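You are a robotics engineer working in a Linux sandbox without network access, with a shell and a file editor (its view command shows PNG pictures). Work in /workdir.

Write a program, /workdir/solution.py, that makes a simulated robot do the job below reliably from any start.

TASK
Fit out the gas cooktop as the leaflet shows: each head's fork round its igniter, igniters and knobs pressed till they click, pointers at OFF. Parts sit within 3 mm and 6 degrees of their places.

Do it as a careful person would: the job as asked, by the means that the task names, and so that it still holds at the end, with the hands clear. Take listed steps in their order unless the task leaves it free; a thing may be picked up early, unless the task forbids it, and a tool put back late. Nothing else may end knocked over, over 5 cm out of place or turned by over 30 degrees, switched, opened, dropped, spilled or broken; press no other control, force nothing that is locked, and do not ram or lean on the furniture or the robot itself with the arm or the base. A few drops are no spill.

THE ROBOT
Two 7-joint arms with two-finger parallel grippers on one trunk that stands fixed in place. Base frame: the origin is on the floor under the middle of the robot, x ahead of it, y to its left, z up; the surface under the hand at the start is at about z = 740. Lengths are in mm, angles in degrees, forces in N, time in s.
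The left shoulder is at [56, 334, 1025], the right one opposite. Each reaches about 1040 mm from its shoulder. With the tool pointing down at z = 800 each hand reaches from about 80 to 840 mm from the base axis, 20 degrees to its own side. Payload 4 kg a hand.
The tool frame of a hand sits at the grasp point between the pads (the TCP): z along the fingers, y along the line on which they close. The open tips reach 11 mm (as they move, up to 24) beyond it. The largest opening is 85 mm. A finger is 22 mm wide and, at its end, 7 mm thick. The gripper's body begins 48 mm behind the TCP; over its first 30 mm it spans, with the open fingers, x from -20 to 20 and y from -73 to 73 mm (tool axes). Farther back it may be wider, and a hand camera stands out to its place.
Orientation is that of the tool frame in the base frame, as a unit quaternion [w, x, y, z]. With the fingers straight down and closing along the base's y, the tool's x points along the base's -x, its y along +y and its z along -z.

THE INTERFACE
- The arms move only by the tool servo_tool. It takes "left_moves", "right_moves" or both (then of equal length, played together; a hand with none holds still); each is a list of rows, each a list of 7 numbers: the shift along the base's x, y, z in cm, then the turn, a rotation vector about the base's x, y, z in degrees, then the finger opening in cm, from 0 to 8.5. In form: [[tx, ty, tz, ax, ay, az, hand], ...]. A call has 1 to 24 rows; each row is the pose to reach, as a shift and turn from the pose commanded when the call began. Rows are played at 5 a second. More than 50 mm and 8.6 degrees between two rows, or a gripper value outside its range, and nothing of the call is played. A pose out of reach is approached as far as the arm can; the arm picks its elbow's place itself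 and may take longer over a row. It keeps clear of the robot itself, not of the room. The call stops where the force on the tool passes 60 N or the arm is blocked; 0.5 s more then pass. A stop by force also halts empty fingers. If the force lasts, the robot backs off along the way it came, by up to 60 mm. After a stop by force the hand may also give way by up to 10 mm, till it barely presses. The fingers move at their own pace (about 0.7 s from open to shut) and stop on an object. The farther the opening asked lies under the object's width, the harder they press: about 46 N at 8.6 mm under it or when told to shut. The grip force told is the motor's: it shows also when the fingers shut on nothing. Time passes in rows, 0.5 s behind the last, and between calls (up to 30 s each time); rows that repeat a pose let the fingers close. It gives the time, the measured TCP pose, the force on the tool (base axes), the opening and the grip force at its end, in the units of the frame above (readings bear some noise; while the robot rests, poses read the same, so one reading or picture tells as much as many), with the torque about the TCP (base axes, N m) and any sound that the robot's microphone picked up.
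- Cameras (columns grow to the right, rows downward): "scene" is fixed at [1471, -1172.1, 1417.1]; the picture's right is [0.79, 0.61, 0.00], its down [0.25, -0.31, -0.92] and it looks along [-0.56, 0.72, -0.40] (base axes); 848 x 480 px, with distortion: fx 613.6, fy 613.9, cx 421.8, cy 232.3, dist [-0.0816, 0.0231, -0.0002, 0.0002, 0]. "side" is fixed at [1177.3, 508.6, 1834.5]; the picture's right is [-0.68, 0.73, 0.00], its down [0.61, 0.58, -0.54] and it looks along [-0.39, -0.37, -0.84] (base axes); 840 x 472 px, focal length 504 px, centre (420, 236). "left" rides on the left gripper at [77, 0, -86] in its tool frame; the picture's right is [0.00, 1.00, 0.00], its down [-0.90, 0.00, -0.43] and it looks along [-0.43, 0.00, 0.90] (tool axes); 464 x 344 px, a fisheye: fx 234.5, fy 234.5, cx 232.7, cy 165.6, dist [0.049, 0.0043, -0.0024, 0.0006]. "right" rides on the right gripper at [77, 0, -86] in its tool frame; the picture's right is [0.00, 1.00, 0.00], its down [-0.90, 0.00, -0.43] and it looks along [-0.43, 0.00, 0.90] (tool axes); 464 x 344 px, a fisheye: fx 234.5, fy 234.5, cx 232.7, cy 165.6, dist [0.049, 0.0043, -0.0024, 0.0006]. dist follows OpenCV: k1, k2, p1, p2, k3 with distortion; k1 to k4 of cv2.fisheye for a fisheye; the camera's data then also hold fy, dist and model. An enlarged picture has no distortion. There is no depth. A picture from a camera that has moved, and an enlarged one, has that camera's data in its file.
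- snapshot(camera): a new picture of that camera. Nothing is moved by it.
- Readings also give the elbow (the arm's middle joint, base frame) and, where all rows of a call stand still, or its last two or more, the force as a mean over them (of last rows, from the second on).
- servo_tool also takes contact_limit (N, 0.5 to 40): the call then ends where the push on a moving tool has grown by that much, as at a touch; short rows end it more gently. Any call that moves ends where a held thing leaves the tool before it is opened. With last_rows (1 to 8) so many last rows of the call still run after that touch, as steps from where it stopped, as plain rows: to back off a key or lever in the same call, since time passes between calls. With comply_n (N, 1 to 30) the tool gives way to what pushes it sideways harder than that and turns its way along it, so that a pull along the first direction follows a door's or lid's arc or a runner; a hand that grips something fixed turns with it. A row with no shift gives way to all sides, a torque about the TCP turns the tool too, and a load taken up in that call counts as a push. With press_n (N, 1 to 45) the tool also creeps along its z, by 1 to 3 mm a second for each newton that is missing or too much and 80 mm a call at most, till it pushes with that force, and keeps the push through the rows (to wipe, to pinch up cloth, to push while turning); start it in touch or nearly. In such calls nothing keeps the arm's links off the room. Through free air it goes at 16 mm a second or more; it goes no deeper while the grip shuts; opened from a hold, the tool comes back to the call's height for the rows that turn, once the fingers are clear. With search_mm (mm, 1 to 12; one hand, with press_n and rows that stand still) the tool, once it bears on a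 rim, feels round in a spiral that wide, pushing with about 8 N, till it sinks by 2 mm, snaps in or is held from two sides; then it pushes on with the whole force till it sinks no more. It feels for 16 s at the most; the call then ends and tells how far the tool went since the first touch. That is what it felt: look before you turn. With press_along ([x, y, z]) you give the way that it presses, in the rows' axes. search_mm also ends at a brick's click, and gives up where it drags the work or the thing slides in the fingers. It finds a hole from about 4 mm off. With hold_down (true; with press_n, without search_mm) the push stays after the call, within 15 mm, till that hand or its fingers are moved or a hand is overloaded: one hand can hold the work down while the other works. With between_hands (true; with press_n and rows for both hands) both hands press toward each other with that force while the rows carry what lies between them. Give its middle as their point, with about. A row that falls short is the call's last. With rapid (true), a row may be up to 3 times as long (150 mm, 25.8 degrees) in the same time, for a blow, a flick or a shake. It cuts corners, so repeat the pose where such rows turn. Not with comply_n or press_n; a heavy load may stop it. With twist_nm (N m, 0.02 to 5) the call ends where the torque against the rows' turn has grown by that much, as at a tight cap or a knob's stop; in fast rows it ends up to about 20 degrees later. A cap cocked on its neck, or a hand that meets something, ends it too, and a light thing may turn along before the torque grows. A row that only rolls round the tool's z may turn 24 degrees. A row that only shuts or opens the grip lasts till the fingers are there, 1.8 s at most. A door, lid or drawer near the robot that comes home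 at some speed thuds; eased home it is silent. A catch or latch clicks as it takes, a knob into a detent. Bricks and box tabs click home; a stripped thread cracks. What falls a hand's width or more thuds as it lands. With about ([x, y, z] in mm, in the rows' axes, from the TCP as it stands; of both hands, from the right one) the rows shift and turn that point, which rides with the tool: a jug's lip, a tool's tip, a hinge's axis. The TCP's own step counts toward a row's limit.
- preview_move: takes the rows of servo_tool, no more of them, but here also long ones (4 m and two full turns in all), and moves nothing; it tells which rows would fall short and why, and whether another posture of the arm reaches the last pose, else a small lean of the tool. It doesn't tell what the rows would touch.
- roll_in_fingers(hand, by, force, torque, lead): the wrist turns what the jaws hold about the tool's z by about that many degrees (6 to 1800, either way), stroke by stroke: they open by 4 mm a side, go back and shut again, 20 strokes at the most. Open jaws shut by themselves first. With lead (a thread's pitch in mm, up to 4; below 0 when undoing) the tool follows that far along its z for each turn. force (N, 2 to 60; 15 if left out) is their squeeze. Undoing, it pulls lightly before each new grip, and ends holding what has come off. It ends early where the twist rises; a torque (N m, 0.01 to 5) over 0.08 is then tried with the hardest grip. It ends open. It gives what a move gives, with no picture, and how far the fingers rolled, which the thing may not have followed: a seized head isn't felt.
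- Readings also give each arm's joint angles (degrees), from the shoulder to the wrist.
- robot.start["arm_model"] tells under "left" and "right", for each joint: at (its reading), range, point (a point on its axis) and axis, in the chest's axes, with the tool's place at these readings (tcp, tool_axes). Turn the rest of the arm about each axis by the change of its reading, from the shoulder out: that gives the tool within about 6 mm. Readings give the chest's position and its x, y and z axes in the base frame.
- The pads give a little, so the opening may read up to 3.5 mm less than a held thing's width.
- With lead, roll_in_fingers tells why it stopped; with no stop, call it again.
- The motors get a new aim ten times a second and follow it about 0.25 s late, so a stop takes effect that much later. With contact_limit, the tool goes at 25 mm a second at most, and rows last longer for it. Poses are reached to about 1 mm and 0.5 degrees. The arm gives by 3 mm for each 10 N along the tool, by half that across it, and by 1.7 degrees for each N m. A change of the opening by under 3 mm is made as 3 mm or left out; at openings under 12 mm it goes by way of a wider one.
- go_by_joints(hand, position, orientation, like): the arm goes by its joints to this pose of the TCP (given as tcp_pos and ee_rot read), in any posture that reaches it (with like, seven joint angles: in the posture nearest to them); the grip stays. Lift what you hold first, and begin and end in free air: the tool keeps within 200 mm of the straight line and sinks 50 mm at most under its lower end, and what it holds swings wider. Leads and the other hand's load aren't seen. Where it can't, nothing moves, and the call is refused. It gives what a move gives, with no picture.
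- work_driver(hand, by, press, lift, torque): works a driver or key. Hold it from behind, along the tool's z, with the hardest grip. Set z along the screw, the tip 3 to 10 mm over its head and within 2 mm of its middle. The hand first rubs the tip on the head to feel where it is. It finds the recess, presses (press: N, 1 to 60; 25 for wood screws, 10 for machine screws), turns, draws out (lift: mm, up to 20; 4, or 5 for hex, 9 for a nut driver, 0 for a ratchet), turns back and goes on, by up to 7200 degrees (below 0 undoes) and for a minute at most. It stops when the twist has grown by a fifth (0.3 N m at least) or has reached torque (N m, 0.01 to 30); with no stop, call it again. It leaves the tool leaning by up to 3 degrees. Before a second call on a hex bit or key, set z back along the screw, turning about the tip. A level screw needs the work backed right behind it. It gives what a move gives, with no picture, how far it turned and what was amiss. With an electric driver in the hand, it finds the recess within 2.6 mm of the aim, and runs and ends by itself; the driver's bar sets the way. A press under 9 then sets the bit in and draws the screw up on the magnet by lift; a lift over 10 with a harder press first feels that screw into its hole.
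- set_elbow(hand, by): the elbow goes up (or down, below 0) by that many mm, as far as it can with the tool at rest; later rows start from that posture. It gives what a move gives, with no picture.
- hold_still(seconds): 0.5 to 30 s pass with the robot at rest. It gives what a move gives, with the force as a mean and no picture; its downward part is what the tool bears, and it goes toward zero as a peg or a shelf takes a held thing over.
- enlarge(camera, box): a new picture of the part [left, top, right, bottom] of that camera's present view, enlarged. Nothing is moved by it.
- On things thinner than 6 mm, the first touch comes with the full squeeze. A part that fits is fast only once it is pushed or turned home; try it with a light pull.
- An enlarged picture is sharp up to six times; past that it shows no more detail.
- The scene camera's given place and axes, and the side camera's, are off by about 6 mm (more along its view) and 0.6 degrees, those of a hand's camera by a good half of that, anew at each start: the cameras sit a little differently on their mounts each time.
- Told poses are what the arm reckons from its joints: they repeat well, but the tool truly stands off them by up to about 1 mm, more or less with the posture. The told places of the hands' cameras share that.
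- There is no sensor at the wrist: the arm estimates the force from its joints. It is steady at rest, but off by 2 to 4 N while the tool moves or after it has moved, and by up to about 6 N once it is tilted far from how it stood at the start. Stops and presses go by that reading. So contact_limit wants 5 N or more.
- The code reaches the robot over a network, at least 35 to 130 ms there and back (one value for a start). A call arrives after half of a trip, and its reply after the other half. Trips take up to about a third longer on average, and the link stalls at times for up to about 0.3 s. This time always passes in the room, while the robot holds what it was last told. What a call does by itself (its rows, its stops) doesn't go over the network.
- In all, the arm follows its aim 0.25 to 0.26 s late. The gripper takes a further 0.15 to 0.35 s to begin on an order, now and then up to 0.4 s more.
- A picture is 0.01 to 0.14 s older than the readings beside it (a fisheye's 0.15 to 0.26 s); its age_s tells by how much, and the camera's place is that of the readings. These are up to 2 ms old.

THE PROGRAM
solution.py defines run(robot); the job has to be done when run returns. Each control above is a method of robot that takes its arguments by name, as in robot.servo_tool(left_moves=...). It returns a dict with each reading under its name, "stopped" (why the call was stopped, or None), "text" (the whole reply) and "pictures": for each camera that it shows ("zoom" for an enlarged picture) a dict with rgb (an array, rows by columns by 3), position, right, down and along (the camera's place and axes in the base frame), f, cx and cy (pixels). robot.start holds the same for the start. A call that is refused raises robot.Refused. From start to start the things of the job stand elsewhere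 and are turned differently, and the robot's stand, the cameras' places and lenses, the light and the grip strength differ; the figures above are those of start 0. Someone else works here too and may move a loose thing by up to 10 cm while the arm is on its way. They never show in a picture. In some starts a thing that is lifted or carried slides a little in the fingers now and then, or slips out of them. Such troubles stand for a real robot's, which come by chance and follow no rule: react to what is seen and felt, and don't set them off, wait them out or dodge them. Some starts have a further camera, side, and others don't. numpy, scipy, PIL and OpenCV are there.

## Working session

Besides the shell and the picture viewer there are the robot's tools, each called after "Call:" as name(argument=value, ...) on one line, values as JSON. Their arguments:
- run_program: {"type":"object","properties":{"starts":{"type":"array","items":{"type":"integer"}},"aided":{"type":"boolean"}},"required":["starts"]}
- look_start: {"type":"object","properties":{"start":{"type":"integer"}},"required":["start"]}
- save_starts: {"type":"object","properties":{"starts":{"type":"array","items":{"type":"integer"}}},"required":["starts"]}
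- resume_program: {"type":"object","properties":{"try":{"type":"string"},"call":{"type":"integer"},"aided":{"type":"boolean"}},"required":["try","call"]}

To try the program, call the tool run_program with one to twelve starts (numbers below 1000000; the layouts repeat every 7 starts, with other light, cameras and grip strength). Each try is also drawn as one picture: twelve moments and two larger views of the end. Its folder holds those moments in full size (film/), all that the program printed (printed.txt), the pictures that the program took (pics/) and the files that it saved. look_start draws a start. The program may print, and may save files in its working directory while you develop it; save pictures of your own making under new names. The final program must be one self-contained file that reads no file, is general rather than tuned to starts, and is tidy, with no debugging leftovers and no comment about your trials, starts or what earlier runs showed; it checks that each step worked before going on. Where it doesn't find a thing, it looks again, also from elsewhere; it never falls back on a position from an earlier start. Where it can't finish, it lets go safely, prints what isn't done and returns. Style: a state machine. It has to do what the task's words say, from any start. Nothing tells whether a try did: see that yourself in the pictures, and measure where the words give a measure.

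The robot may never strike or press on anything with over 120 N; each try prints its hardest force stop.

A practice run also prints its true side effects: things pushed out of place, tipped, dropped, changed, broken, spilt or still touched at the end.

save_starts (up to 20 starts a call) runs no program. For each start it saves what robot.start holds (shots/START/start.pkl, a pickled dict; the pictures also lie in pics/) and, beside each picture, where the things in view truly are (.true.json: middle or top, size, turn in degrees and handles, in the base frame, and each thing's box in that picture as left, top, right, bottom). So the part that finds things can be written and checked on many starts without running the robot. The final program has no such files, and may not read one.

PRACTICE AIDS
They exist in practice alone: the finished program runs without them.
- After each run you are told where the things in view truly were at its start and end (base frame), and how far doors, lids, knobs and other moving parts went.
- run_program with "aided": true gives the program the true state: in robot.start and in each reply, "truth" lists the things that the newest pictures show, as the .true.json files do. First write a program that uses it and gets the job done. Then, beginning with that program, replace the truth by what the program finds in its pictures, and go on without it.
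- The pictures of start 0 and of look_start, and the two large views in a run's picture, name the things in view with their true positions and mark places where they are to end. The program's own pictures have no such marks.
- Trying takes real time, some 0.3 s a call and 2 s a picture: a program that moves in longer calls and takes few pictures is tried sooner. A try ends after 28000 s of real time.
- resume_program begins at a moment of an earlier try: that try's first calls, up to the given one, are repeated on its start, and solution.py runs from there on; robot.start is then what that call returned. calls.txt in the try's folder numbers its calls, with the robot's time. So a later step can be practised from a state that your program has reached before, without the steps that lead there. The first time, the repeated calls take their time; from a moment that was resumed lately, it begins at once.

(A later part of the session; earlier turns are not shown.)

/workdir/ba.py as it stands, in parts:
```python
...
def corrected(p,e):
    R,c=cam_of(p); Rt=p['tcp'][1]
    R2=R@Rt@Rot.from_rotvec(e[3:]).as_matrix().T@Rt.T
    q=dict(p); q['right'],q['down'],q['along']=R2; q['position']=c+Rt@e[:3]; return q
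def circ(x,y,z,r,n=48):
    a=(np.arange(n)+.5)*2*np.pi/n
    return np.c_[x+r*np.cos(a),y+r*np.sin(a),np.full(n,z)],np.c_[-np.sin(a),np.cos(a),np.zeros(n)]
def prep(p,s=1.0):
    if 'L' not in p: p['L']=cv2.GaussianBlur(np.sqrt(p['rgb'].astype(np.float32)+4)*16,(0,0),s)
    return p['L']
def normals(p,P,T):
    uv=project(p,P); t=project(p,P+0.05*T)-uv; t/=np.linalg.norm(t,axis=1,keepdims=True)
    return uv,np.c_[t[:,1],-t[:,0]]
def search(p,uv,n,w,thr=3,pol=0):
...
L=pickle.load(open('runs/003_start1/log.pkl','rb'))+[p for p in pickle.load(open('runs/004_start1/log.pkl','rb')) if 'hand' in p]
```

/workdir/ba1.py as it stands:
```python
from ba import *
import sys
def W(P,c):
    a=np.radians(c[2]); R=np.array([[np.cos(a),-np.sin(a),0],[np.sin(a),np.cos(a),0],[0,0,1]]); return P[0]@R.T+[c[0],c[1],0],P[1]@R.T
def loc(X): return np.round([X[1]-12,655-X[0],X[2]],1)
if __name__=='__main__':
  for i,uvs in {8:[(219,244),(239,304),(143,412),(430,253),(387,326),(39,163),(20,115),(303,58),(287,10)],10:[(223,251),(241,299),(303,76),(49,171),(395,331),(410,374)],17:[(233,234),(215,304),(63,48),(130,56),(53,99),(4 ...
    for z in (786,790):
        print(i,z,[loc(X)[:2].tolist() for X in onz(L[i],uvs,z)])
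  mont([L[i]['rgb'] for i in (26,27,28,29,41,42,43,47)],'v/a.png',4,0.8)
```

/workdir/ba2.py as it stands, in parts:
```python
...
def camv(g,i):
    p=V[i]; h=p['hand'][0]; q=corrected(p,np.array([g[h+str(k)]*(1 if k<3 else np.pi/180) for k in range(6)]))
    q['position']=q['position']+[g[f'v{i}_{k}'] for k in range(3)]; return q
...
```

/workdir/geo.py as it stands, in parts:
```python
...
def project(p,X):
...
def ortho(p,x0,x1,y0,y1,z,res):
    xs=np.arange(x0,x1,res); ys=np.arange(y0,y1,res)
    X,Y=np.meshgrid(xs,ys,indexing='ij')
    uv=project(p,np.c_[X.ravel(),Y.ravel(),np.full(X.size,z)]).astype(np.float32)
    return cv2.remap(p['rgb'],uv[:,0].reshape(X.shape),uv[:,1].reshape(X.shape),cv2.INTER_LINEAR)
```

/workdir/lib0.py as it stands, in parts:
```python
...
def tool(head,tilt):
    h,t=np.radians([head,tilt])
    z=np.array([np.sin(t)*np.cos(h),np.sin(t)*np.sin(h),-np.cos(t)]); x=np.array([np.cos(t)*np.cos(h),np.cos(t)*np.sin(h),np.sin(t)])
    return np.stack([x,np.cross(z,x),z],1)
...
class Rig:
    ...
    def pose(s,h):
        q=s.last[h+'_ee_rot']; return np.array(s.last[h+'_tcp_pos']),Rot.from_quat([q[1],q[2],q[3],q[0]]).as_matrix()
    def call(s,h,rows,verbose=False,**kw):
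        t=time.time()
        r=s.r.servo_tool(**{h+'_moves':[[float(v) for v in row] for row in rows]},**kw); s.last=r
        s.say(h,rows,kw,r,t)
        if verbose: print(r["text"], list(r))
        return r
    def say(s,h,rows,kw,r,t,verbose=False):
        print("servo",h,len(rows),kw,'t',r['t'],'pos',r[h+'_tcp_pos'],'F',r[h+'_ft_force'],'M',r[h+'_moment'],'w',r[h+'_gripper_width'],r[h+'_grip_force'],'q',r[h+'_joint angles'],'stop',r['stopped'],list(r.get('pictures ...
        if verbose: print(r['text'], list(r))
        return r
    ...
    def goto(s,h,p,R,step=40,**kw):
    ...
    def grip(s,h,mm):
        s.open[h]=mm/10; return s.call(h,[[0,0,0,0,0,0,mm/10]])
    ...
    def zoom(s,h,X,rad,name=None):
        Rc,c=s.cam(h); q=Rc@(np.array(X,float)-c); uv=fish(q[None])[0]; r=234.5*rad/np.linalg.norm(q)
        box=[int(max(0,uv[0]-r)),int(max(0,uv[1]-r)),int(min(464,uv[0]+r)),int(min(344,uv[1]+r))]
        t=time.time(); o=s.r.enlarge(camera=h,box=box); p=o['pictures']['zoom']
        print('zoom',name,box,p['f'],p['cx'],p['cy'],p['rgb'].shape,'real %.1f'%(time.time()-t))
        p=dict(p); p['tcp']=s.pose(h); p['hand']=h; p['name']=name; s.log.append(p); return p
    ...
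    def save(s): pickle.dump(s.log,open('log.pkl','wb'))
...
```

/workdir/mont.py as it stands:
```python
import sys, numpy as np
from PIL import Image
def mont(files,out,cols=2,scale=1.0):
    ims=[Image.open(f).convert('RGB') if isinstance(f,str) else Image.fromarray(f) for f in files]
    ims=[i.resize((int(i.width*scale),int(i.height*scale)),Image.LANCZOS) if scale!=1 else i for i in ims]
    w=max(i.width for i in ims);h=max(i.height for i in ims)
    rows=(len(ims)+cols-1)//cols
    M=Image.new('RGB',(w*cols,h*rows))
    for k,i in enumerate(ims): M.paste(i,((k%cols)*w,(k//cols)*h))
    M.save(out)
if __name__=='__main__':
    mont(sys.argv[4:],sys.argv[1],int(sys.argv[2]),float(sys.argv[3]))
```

View /workdir/v/a.png

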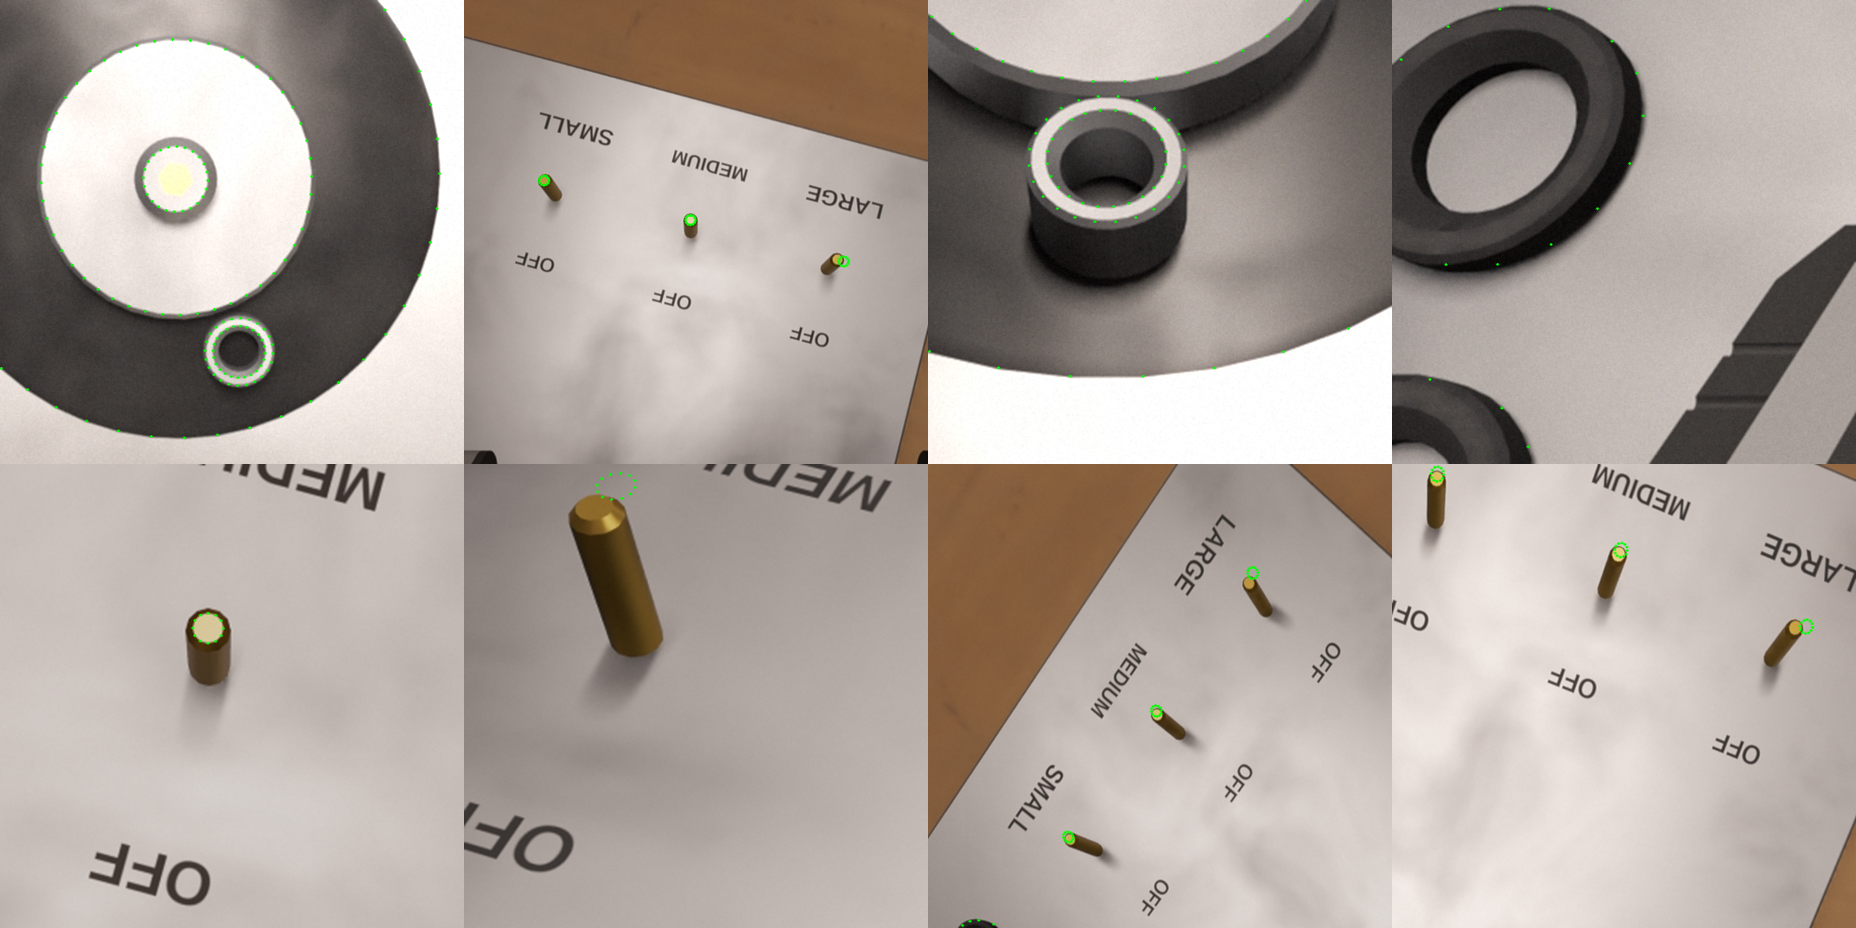

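```bash
cd /workdir; cat > ba4.py <<'E'
from ba2 import *
G=pickle.load(open('G2.pkl','rb'))
def cal(p):
    h=p['hand'][0]; return corrected(p,np.array([G[h+str(k)]*(1 if k<3 else np.pi/180) for k in range(6)]))
def loc(X):
    a=np.radians(G['yaw']); d=X-[G['cx'],G['cy'],G['z0']]; return np.round([d[0]*np.cos(a)+d[1]*np.sin(a)-.33,-d[0]*np.sin(a)+d[1]*np.cos(a)-.33,d[2]],2)
if __name__=='__main__':
  for a,b in ((41,42),(44,45),(47,48),(26,27),(29,30),(32,33),(8,9),(17,18)):
    A,B=L[a],L[b]; k=B['f']/A['f']; M=np.array([[1/k,0,A['cx']-B['cx']/k],[0,1/k,A['cy']-B['cy']/k]])
    w=cv2.warpAffine(A['rgb'][...,1].astype(np.float32),M,(464,464),flags=cv2.INTER_CUBIC|cv2.WARP_INVERSE_MAP)
    t=cv2.GaussianBlur(B['rgb'][...,1].astype(np.float32),(0,0),k*.8)
    _,m=cv2.findTransformECC(t,w,np.eye(2,3,dtype=np.float32),cv2.MOTION_TRANSLATION); print(round(k,2),(m[:,2]/(k-1)).round(2))
  def blob(p,uv):
    r=int(p['f']/90); u,v=int(uv[0]),int(uv[1]); pa=p['rgb'][max(0,v-r):v+r+1,u-r:u+r+1].astype(float)
    return uv
  obs={0:[(4,(373.5,259.5)),(23,(321.5,119)),(26,(402.5,163.5))],1:[(4,(226.5,219)),(23,(229.5,250)),(26,(226.5,88.5)),(20,(133,46)),(5,(208,164))],2:[(4,(80.5,180.5)),(23,(141,374)),(26,(45,14.5))]}
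  for k,o in obs.items():
    print(k,loc(tri([(camv(G,i),uv) for i,uv in o])),[loc(onz(camv(G,i),uv,804)[0])[:2].tolist() for i,uv in o])
  def grid(p,x,y,r,z):
    im=ortho(cal(p),x-r,x+r,y-r,y+r,z,r/232); return im
  def profile(p,x,y,z,r0,rmax):
    q=cal(p); prep(q)
    for w in (12,5,3):
        P,T=circ(x,y,z,r0); uv,n=normals(q,P,T); m,ok=search(q,uv,n,w); X=onz(q,m[ok],z)
        s=least_squares(lambda a:np.hypot(X[:,0]-a[0],X[:,1]-a[1])-a[2],[x,y,r0],loss='cauchy',f_scale=.2); x,y,r0=s.x
    rs=np.arange(0,rmax,.05); a=np.linspace(0,2*np.pi,90,endpoint=False)
    X=np.stack([x+rs[None]*np.cos(a)[:,None],y+rs[None]*np.sin(a)[:,None],np.full((90,len(rs)),z)],-1)
    uv=project(q,X.reshape(-1,3)).reshape(90,-1,2).astype(np.float32); v=cv2.remap(q['L'],uv[...,0],uv[...,1],cv2.INTER_CUBIC)
    g=np.median(np.linalg.norm(v[:,4:]-v[:,:-4],axis=2),0); pk=[(round(float(rs[i+2]),2),round(float(g[i]),0)) for i in range(3,len(g)-3) if g[i]==g[i-3:i+4].max() and g[i]>4]
    print(p['name'],np.round([x,y,r0],2),pk)
  profile(L[12],682,-275,752,25.5,30); profile(L[1],693,380,754,30.5,34); profile(L[2],786,337,765,16.5,22); profile(L[20],786,337,765,16.5,22); profile(L[5],664,495,764,57,62);  profile(L[4],608,322,753,27,32); profile(L[0],740,275,775,6,8);profile(L[19],785,275,775,4.5,8)
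  profile(L[13],581,-260,752,20.5,30)
E
time python3 ba4.py
```

```text
3.99 [-0.31 -0.37]
4.07 [-0.05  0.4 ]
3.97 [-1.04 -0.75]
4.05 [-0.17 -0.56]
4.29 [0.09 0.01]
4.24 [-0.17 -0.1 ]
2.99 [-0.94 -0.42]
2.69 [-0.21 -0.1 ]
0 [-171.1  -160.25   18.71] [[-171.53, -159.88], [-170.32, -159.55], [-170.67, -159.28]]
1 [-108.6  -159.05   20.95] [[-109.05, -160.22], [-108.58, -159.65], [-108.89, -159.89], [-106.81, -157.99], [-109.02, -159.89]]
2 [ -46.94 -159.73   20.32] [[-46.76, -159.86], [-46.58, -160.19], [-47.22, -159.63]]
mhead [ 685.39 -275.23   25.26] []
flame [693.44 378.75  30.39] [(21.2, 6.0), (21.7, 5.0), (24.2, 14.0), (24.95, 5.0), (25.9, 19.0), (30.35, 11.0)]
knob [785.21 336.66  15.95] [(15.95, 38.0), (17.65, 5.0)]
knob [784.57 337.37  15.88] [(15.85, 50.0)]
wok [663.91 494.56  57.3 ] [(46.75, 5.0), (49.8, 8.0), (53.5, 8.0), (57.25, 15.0)]
cap [610.74 321.89  26.09] [(26.15, 11.0)]
rack [740.19 274.29   6.17] [(0.55, 7.0), (1.85, 5.0), (4.6, 7.0), (6.25, 11.0)]
ign [785.29 274.95   4.78] [(1.3, 11.0), (1.6, 10.0), (4.8, 14.0)]
shead [ 580.56 -259.52   21.21] []
real	0m0.977s
user	0m1.073s
sys	0m0.192s
```

```bash
cd /workdir; cat > ba5.py <<'E'
from ba4 import *
def og(p,x,y,z,r,yaw=90,step=5):
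    n=600; s=(np.arange(n)-(n-1)/2)*2*r/n; U,Vv=np.meshgrid(s,-s); a=np.radians(yaw)
    X=np.c_[x+U.ravel()*np.cos(a)-Vv.ravel()*np.sin(a),y+U.ravel()*np.sin(a)+Vv.ravel()*np.cos(a),np.full(n*n,z)]
    uv=project(cal(p),X).reshape(n,n,2).astype(np.float32); im=cv2.remap(p['rgb'],uv[...,0],uv[...,1],cv2.INTER_CUBIC)
    im=(255*(im/255.)**.7).astype(np.uint8)
    for t in np.arange(-(r//step)*step,r,step):
        k=int(round((n-1)/2+t*n/2/r))
        if 0<=k<n:
            im[k,::4]=(0,255,0) if t else (255,0,0); im[::4,k]=(0,255,0) if t else (255,0,0)
    return im
if __name__=='__main__':
  mont([og(L[12],682,-275,752,50,87),og(L[13],581,-260,752,50,95),og(L[14],805,-306,752,50,78),og(L[7],450,458,792,100,90,10),og(L[7],450,458,772,100,90,10),og(L[5],664,495,740,65,85,10)],'v/a.png',3)
E
python3 ba5.py
```

```text
(no output)
```

View /workdir/v/a.png

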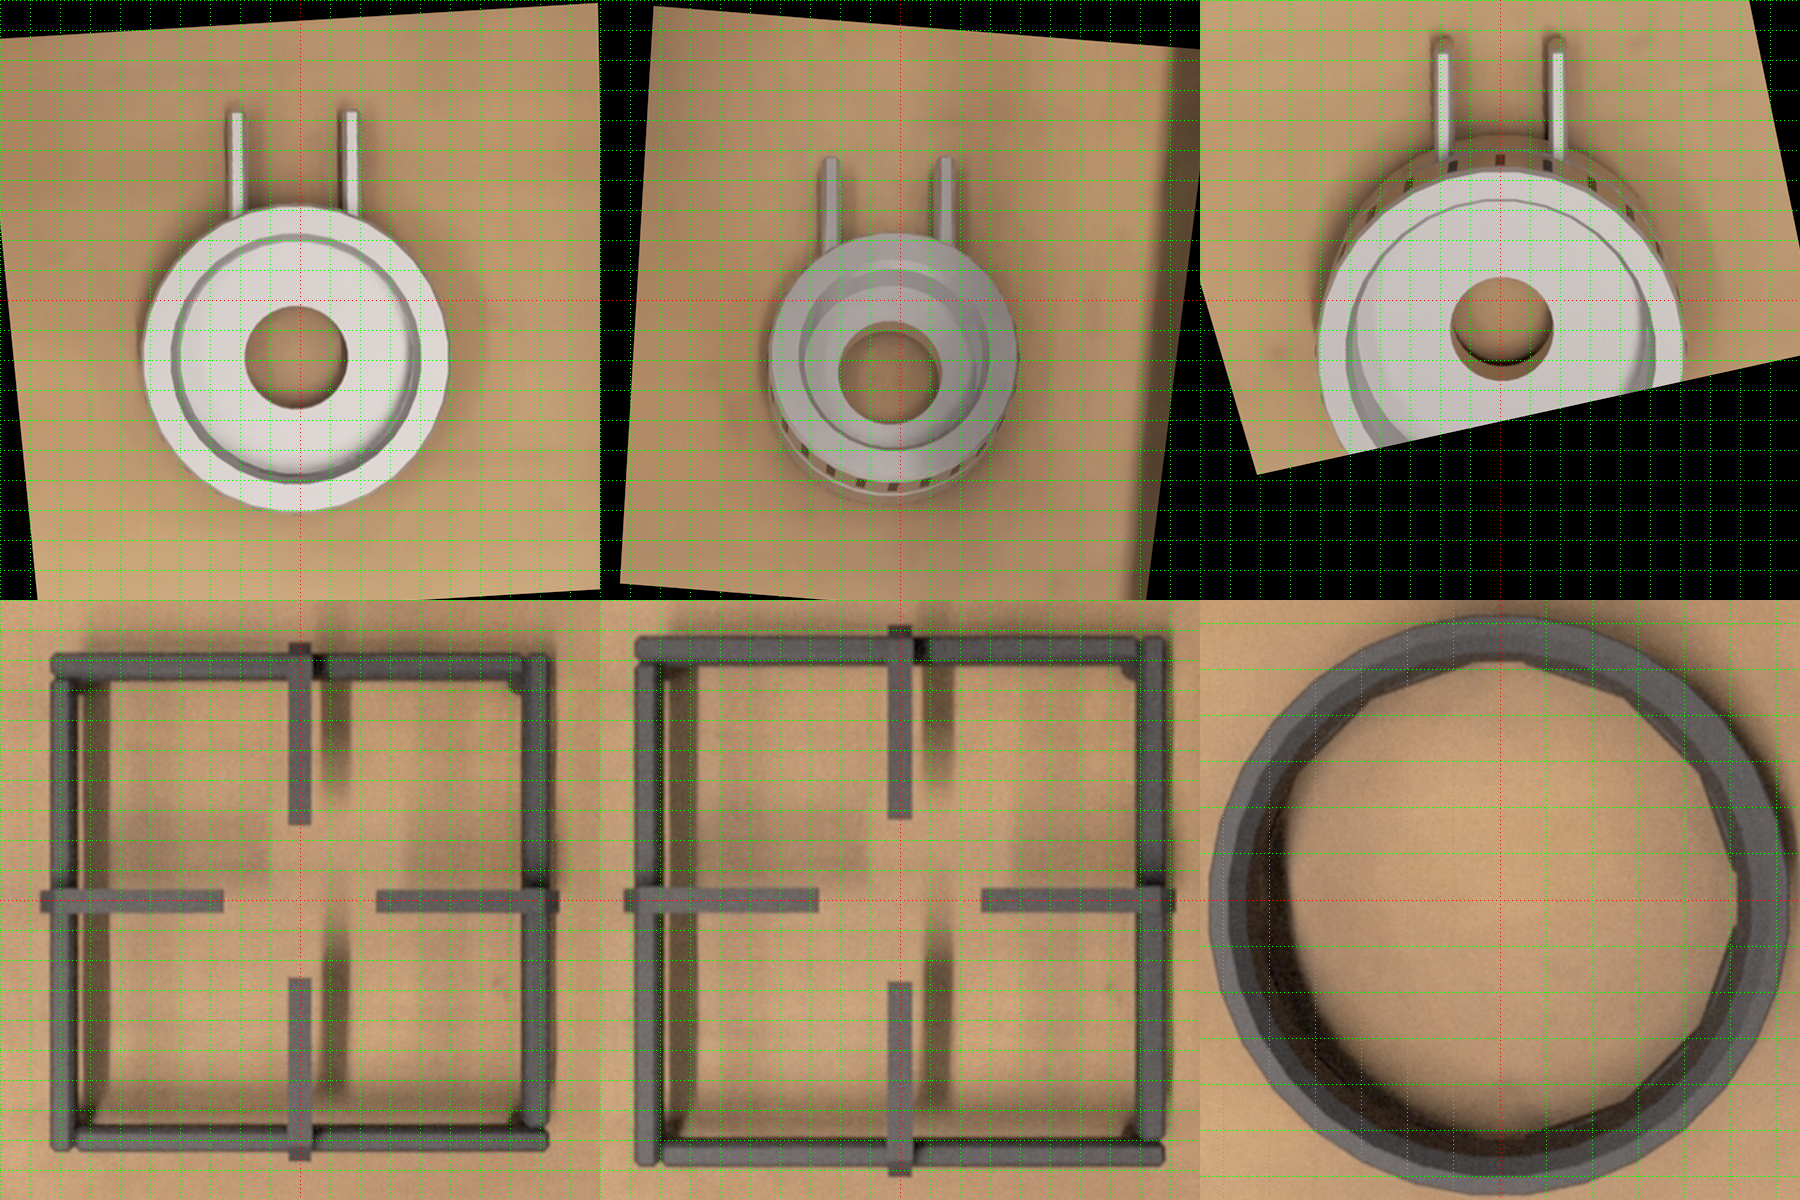

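```bash
cd /workdir; python3 - <<'E'
from geo import *
from mont import mont
ims=[]
for s in range(7):
    d=pickle.load(open(f'shots/{s}/start.pkl','rb'))
    for cam in ('side','scene'):
        p=d['pictures'][cam]; im=cv2.resize(p['rgb'],None,fx=1.5,fy=1.5)
        C=np.array([[420,-178,740],[420,258,740],[270,258,1000],[270,-178,1000]],float)
        uv=project(p,C)*1.5; cv2.polylines(im,[uv.astype(np.int32)],True,(255,0,0),1)
        c=uv.mean(0).astype(int); im=cv2.copyMakeBorder(im,300,300,300,300,0); ims.append(im[c[1]+300-170:c[1]+300+170,c[0]+300-190:c[0]+300+190])
mont(ims,'v/a.png',5,0.9)
E
```

```text
(no output)
```

View /workdir/v/a.png

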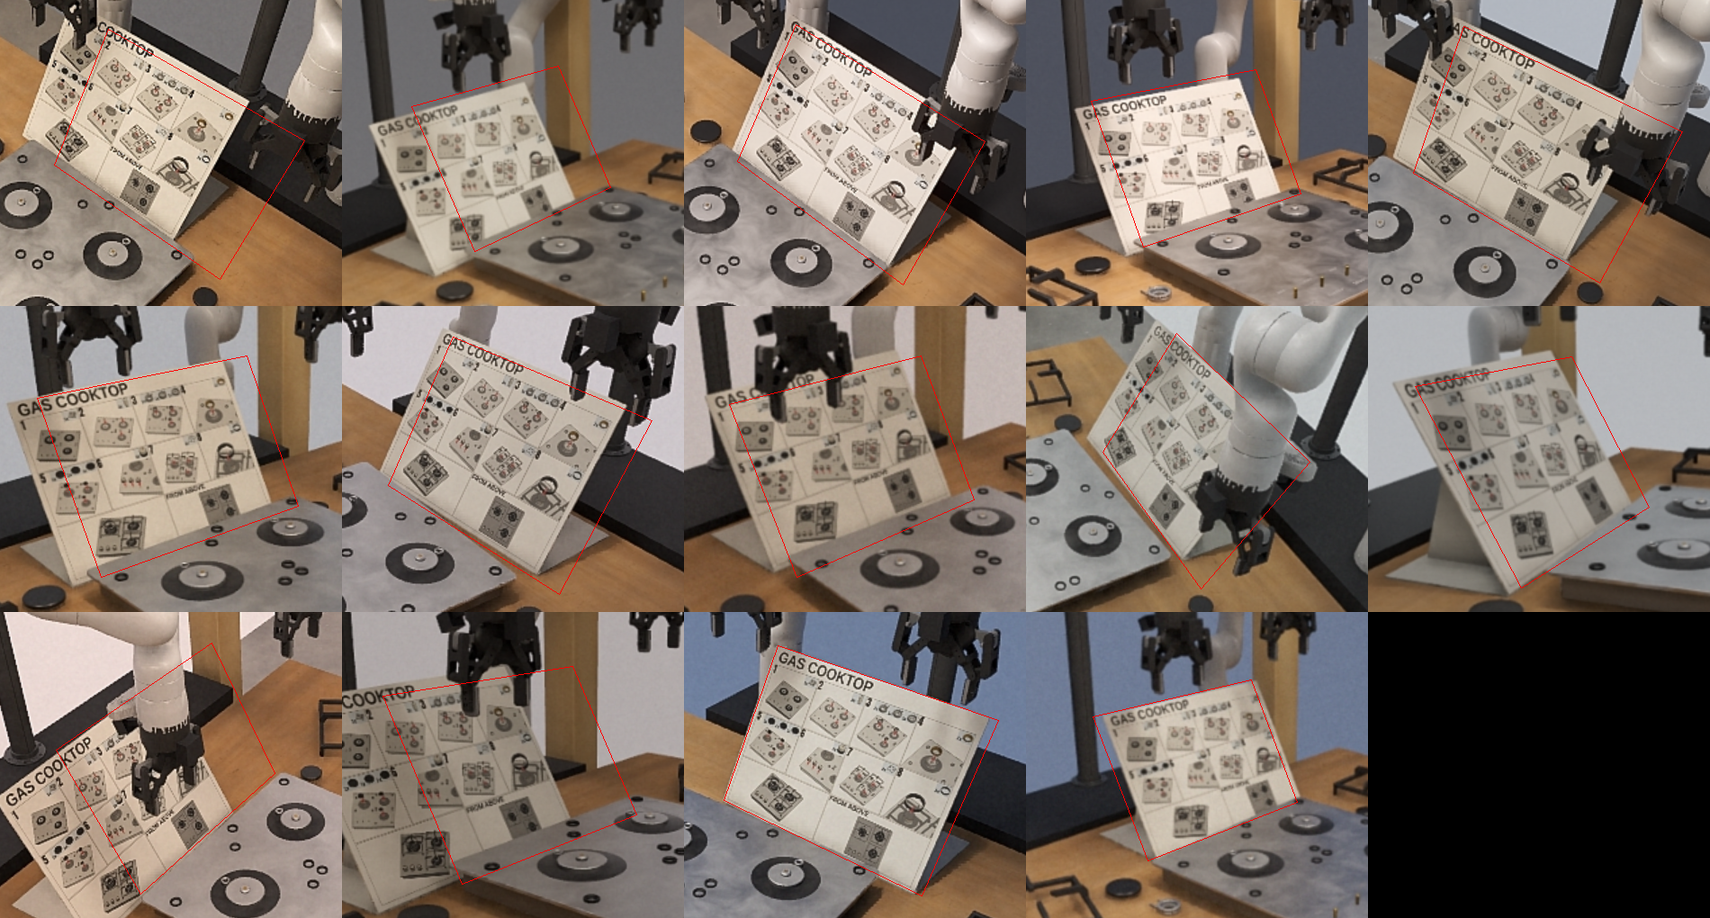

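```bash
cd /workdir; cat >> lib0.py <<'E'
def unit(v): return v/np.linalg.norm(v)
def turn(v): return Rot.from_rotvec(v).as_matrix()
class Chain:
    def __init__(s,m,chest,side):
        s.at=np.radians(m['at']); s.rng=np.radians(m['range']); s.P=np.array(m['point'])+chest; s.A=np.array([unit(np.array(a)) for a in m['axis']])
        s.tcp=np.array(m['tcp'])+chest; s.R=np.array(m['tool_axes']).T; s.side=side
    def fk(s,q):
        R=np.eye(3); t=np.zeros(3); P=[]; A=[]; Rs=Rot.from_rotvec(s.A*(q-s.at)[:,None]).as_matrix()
        for i in range(7):
            P.append(R@s.P[i]+t); A.append(R@s.A[i]); t=t+R@(s.P[i]-Rs[i]@s.P[i]); R=R@Rs[i]
        return R@s.tcp+t,R@s.R,np.array(P),np.array(A)
    def ik(s,p,R,swivel=15):
        w=p-309.5*R[:,2]; sh=s.P[1]; u=unit(w-sh); out=unit(np.cross([0,0,1.],u)); up=np.cross(u,out)
        a=np.radians(swivel)*s.side; n=np.cos(a)*out-np.sin(a)*up
        q=np.radians([-s.side*np.degrees(np.arctan2(u[1],u[0])),35,0,80,0,60,0])
        for it in range(60):
            t,B,P,A=s.fk(q); e=np.r_[p-t,300*Rot.from_matrix(R@B.T).as_rotvec(),-(P[3]-sh)@n]
            if np.abs(e).max()<.05: break
            J=np.vstack([np.cross(A,t-P).T,300*A.T,np.r_[np.cross(A[:3],P[3]-P[:3])@n,0,0,0,0]])
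            d=np.linalg.solve(J.T@J+25*np.eye(7),J.T@e); q=q+d*min(1,.5/np.abs(d).max())
        q=(q+np.pi)%(2*np.pi)-np.pi
        return np.degrees(q),np.abs(e).max()
def jgo(g,h,p,R,swivel=15):
    c=Chain(g.r.start['arm_model'][h],np.array(g.r.start['chest position']),1 if h=='left' else -1)
    q,e=c.ik(np.array(p,float),R,swivel); x=Rot.from_matrix(R).as_quat(); t=time.time()
    r=g.r.go_by_joints(hand=h,position=[float(v) for v in p],orientation=[float(x[3]),*map(float,x[:3])],like=[float(v) for v in q]); g.last=r
    print('ik',q.round(0),round(e,2)); g.say(h,[],'joints',r,t); p1,R1=g.pose(h); print('   err',(p1-p).round(2),Rot.from_matrix(R1@R.T).as_rotvec(degrees=True).round(2),r[h+'_elbow']); return r
E
cp lib0.py t.py; cat >> t.py <<'E'
for st in (1,4,7):
  d=pickle.load(open(f'shots/{st}/start.pkl','rb'))
  for h,sg in(('left',1),('right',-1)):
    c=Chain(d['arm_model'][h],np.array(d['chest position']),sg)
    for p,hd,tl in(((520,350*sg,1050),0,0),((785,275*sg,790),0,20),((620,-120*sg,820),-30*sg,20),((450,450*sg,790),0,10),((600,300*sg,760),90,15)):
        t=time.time(); q,e=c.ik(np.array(p,float),tool(hd,tl)); print(h,p,q.round(0),round(e,2),c.fk(np.radians(q))[2][3].round(0),round(time.time()-t,4))
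E
python3 t.py | head -20; python3 t.py | tail -10
cat lib0.py > solution.py; cat >> solution.py <<'E'
def run(robot):
    g=Rig(robot)
    def still(h,t=0.5):
        t0=time.time(); g.last=robot.hold_still(seconds=t); g.say(h,[],'still',g.last,t0)
    try:
        r=jgo(g,'left',[540,380,1080],tool(0,0)); print(r['text'])
        jgo(g,'right',[540,-380,1080],tool(0,0))
        h='left'
        jgo(g,h,[600,120,950],tool(-20,20))
        for k in range(2):
            g.zoom(h,[545,117,784],200,'w'); g.zoom(h,[650,117,784],60,'n'); g.zoom(h,[650,117,784],30,'n')
            still(h,1)
        p=dict(robot.snapshot(camera=h)['pictures'][h]); p['tcp']=g.pose(h); p['hand']=h; p['name']='raw'; g.log.append(p)
        jgo(g,h,[700,0,900],tool(-20,25))
        for w in (85,60,40,20,0):
            g.grip(h,w); still(h); p,R=g.pose(h); g.zoom(h,p,75,'fing%d'%w)
        g.goto(h,[740,-60,830],tool(-25,25))
        r=g.goto(h,[740,-60,790],tool(-25,25),step=4,contact_limit=6); print(r['text']); still(h)
        for k in range(4):
            g.call(h,[[0,0,-.2,0,0,0,0]]*3); print(g.last['left_ee_rot'])
        g.call(h,[[0,0,2,0,0,0,0]]*3)
        g.goto(h,[740,-60,900],tool(-25,25)); g.grip(h,50)
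        jgo(g,h,[620,350,900],tool(0,20))
        for name,X,zc,w in (('ign',[740,275],770,30),('knob',[786,337],755,55),('cap',[608,322],750,70)):
            g.grip(h,w); R=tool(0,20 if name!='cap' else 10); p=np.array([*X,zc])-R[:,2]*dict(ign=18,knob=14,cap=15)[name]
            g.goto(h,p+[0,0,60],R); g.goto(h,p+[0,0,10],R); g.goto(h,p,R,step=4,contact_limit=8); r=g.grip(h,0); still(h); g.zoom(h,[*X,zc+5],45,name+'_grip')
            g.goto(h,p+[0,0,20],R,step=5);g.goto(h,p+[0,0,100],R); still(h); g.zoom(h,[*X,zc+105],45,name+'_held')
            jgo(g,h,[620,200,1020],tool(-60,60))
            R2=tool(90,75); jgo(g,'right',[640,-20,900],R2)
            still(h); t,Rt=g.pose(h); g.zoom('right',t+Rt[:,2]*18,45,name+'_under'); g.zoom('right',t,110,name+'_underw')
            jgo(g,'right',[560,-250,1050],tool(0,10))
            jgo(g,h,p+[0,0,140],R); g.goto(h,p+[0,0,20],R);g.goto(h,p+[0,0,20],R); r=g.goto(h,p,R,step=3,contact_limit=8); print(r['text']); g.grip(h,w); g.goto(h,p+[0,0,100],R)
    finally: g.save()
E
```

```text
left (520, 350, 1050) [-22.  24. -30.  79.  12.  80.  -8.] 0.03 [ 214.  399. 1410.] 0.0029
left (785, 275, 790) [ -2.  59. -16.  64.  24.  40. -20.] 0.0 [ 420.  350. 1242.] 0.0024
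left (620, -120, 820) [ 33.  56. -16.  65.  25.  42. -26.] 0.0 [ 355.  147. 1262.] 0.0021
left (450, 450, 790) [-38.  35. -25. 122.  36.  19. -15.] 0.0 [ 247.  483. 1370.] 0.0021
left (600, 300, 760) [   2.   54.  -17.   83.   36.   54. -127.] 0.0 [ 398.  326. 1275.] 0.003
right (520, -350, 1050) [-22.  24. -30.  79.  12.  80.  -8.] 0.03 [ 214. -399. 1410.] 0.0016
right (785, -275, 790) [ -2.  59. -16.  64.  24.  40. -20.] 0.0 [ 420. -350. 1242.] 0.0018
right (620, 120, 820) [ 33.  56. -17.  65.  26.  42. -26.] 0.0 [ 356. -148. 1262.] 0.0019
right (450, -450, 790) [-38.  35. -25. 122.  36.  19. -15.] 0.0 [ 247. -483. 1369.] 0.0018
right (600, -300, 760) [-16.  53. -18.  85.  -1.  44.  95.] 0.04 [ 381. -425. 1280.] 0.0021
left (520, 350, 1050) [-22.  24. -30.  79.  12.  80.  -8.] 0.03 [ 214.  399. 1410.] 0.002
left (785, 275, 790) [ -2.  59. -16.  64.  24.  40. -20.] 0.0 [ 420.  350. 1242.] 0.0019
left (620, -120, 820) [ 33.  56. -17.  65.  26.  43. -26.] 0.0 [ 356.  148. 1262.] 0.0019
left (450, 450, 790) [-38.  35. -25. 122.  36.  19. -15.] 0.0 [ 247.  482. 1370.] 0.002
left (600, 300, 760) [   2.   54.  -18.   83.   36.   54. -127.] 0.0 [ 398.  326. 1275.] 0.0028
right (520, -350, 1050) [-22.  24. -30.  79.  12.  80.  -8.] 0.03 [ 213. -399. 1410.] 0.0018
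right (785, -275, 790) [ -2.  59. -16.  64.  24.  40. -20.] 0.0 [ 420. -350. 1242.] 0.0021
right (620, 120, 820) [ 33.  56. -17.  65.  26.  42. -26.] 0.0 [ 356. -148. 1262.] 0.002
right (450, -450, 790) [-38.  35. -25. 122.  36.  19. -15.] 0.0 [ 247. -482. 1369.] 0.0018
right (600, -300, 760) [-16.  53. -18.  85.  -1.  44.  95.] 0.04 [ 381. -425. 1280.] 0.0022
left (520, 350, 1050) [-22.  24. -30.  79.  12.  80.  -8.] 0.03 [ 214.  398. 1411.] 0.0015
left (785, 275, 790) [ -2.  59. -16.  64.  24.  40. -20.] 0.0 [ 420.  349. 1242.] 0.0016
left (620, -120, 820) [ 33.  56. -16.  65.  25.  42. -26.] 0.0 [ 354.  146. 1263.] 0.0016
left (450, 450, 790) [-38.  35. -25. 122.  36.  19. -15.] 0.0 [ 247.  482. 1370.] 0.0015
left (600, 300, 760) [   2.   54.  -17.   83.   36.   54. -127.] 0.0 [ 398.  325. 1276.] 0.0024
right (520, -350, 1050) [-22.  24. -30.  79.  12.  80.  -8.] 0.03 [ 214. -399. 1410.] 0.0013
right (785, -275, 790) [ -2.  59. -16.  64.  24.  40. -20.] 0.0 [ 420. -350. 1242.] 0.0016
right (620, 120, 820) [ 33.  56. -16.  65.  25.  42. -26.] 0.0 [ 355. -147. 1262.] 0.0015
right (450, -450, 790) [-38.  35. -25. 122.  36.  19. -15.] 0.0 [ 247. -483. 1370.] 0.0015
right (600, -300, 760) [-16.  53. -18.  85.  -1.  44.  95.] 0.04 [ 381. -425. 1280.] 0.0017
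```

Call:
run_program(starts=[1], aided=true)

```text
start 1: the program ran to its end; ended at 212 s after 108 calls; force stops 0; side effects: none; picture: runs/005_start1/film.png
truly, at the start (base frame, mm): gas cooktop middle [655.0, 12.0, 772.0], turned 90.0 degrees; large burner head middle [805.0, -306.0, 746.0], turned 78.0 degrees; large burner cap middle [412.0, -279.0, 746.0], turned 80.0 degrees; pan grate middle [769.0, -488.0, 766.0], turned 79.0 degrees; medium burner head middle [682.0, -275.0, 746.0], turned 87.0 degrees; medium burner cap middle [608.0, 322.0, 746.0], turned 74.0 degrees; pan grate middle [478.0, -460.0, 766.0], turned 98.0 degrees; small burner head middle [581.0, -260.0, 746.0], turned 95.0 degrees; small burner cap middle [514.0, 290.0, 746.0], turned 106.0 degrees; pan grate middle [450.0, 458.0, 766.0], turned 90.0 degrees; flame ring middle [693.0, 380.0, 747.0], turned 97.0 degrees; wok ring middle [664.0, 495.0, 752.0], turned 85.0 degrees; igniter middle [785.0, 275.0, 763.0], turned 90.0 degrees; burner knob middle [909.0, 331.0, 752.0], turned 88.0 degrees; igniter middle [740.0, 275.0, 763.0], turned 90.0 degrees; burner knob middle [786.0, 337.0, 752.0], turned 92.0 degrees
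truly, at the end (base frame, mm): gas cooktop middle [655.0, 12.0, 772.0], turned 90.0 degrees; large burner head middle [805.0, -306.0, 746.0], turned 78.0 degrees; large burner cap middle [412.0, -279.0, 746.0], turned 80.0 degrees; pan grate middle [769.0, -488.0, 766.0], turned 79.0 degrees; medium burner head middle [682.0, -275.0, 746.0], turned 87.0 degrees; medium burner cap middle [608.0, 322.0, 746.0], turned 74.0 degrees; pan grate middle [478.0, -460.0, 766.0], turned 98.0 degrees; small burner head middle [581.0, -260.0, 746.0], turned 95.0 degrees; small burner cap middle [514.0, 290.0, 746.0], turned 106.0 degrees; pan grate middle [450.0, 458.0, 766.0], turned 90.0 degrees; flame ring middle [693.0, 380.0, 747.0], turned 97.0 degrees; wok ring middle [664.0, 495.0, 752.0], turned 85.0 degrees; igniter middle [785.0, 275.0, 763.0], turned 90.0 degrees; burner knob middle [909.0, 331.0, 752.0], turned 88.0 degrees; igniter middle [740.0, 274.0, 763.0], turned 90.0 degrees; burner knob middle [784.0, 337.0, 752.0], turned 92.0 degrees
real 0.4
zoom cap_underw [122, 0, 303, 65] 484.3 289.0 558.0 (464, 464, 3) real 0.4
ik [-11.  23. -31.  81.  16.  70. -22.] 0.04
servo right 0 joints t 196.7 pos [560.0, -249.7, 1049.8] F [-0.5, 0.7, 0.4] M [-0.18, -0.06, -0.11] w 85.1 0.0 q [-10.3, 23.2, -30.7, 80.9, 15.4, 69.6, -21.3] stop None [] real 6.2
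   err [ 0.   0.3 -0.2] [ 0.08 -0.1   0.35] [218.9, -365.1, 1412.8]
ik [-14.  35. -24.  89.  19.  49. -16.] 0.0
servo left 0 joints t 204.6 pos [605.3, 321.8, 904.6] F [-0.1, -1.3, 0.0] M [0.2, -0.17, 0.12] w 55.5 38.8 q [-14.7, 35.2, -25.1, 89.6, 20.3, 49.1, -17.0] stop None [] real 5.9
   err [-0.1  -0.2  -0.17] [ 0.25 -0.21 -0.21] [291.0, 397.1, 1370.1]
servo left 4 {} t 205.9 pos [605.8, 322.1, 784.2] F [0.8, -1.2, -1.3] M [0.17, 0.03, 0.08] w 55.5 37.9 q [-10.8, 45.5, -18.4, 95.8, 24.9, 32.6, -21.7] stop None [] real 1.4
   err [ 0.4   0.1  -0.57] [-0.14  0.13  0.33]
servo left 2 {} t 206.9 pos [605.4, 322.1, 785.8] F [-0.6, -0.8, -1.2] M [0.15, -0.15, 0.11] w 55.5 38.3 q [-11.0, 45.3, -18.7, 95.7, 24.9, 32.9, -21.1] stop None [] real 0.7
   err [0.   0.1  1.03] [-0.21  0.24 -0.25]
servo left 8 {'contact_limit': 8} t 209.0 pos [604.9, 322.2, 765.1] F [-0.8, -0.4, 0.5] M [0.15, -0.17, 0.04] w 55.5 38.5 q [-9.4, 47.1, -16.5, 96.7, 25.9, 29.6, -22.9] stop None [] real 1.6
   err [-0.5   0.2   0.33] [ 0.2  -0.1   0.36]
t: 209.0
left_tcp_pos: [604.9, 322.2, 765.1]
left_ee_rot: [-0.002, 0.996, 0.003, 0.088]
left_ft_force: [-0.8, -0.4, 0.5]
left_moment: [0.15, -0.17, 0.04]
left_gripper_width: 55.5
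left_grip_force: 38.5
left_joint angles: [-9.4, 47.1, -16.5, 96.7, 25.9, 29.6, -22.9]
left_elbow: [361.9, 386.1, 1312.9]
right_tcp_pos: [559.9, -249.7, 1049.6]
right_ee_rot: [-0.001, 0.996, 0.003, 0.088]
right_ft_force: [0.9, 1.0, 0.7]
right_moment: [-0.17, 0.12, -0.05]
right_gripper_width: 85.1
right_grip_force: 0.0
right_joint angles: [-10.3, 23.2, -30.7, 80.9, 15.4, 69.6, -21.3]
right_elbow: [218.9, -365.1, 1412.8]
left joints allow a turn about the tool's z of: [230.0, -220.0]
chest position: [0.1, 0.0, 1024.6]
chest axes: [[1.0, 0.0, 0.0], [0.0, 1.0, 0.0], [0.0, 0.0, 1.0]]
servo left 1 {} t 210.2 pos [604.7, 322.2, 764.0] F [-0.8, -0.5, 1.3] M [0.15, -0.14, 0.07] w 70.7 0.0 q [-9.4, 47.2, -16.4, 96.8, 25.9, 29.4, -23.0] stop None [] real 0.7
servo left 4 {} t 211.5 pos [605.4, 321.5, 865.4] F [0.2, -0.6, 0.3] M [0.12, -0.16, 0.1] w 70.7 0.0 q [-14.0, 38.2, -23.5, 92.4, 21.9, 43.3, -18.4] stop None [] real 0.7
   err [ 0.   -0.5   0.63] [-0.09 -0.33 -0.24]
```

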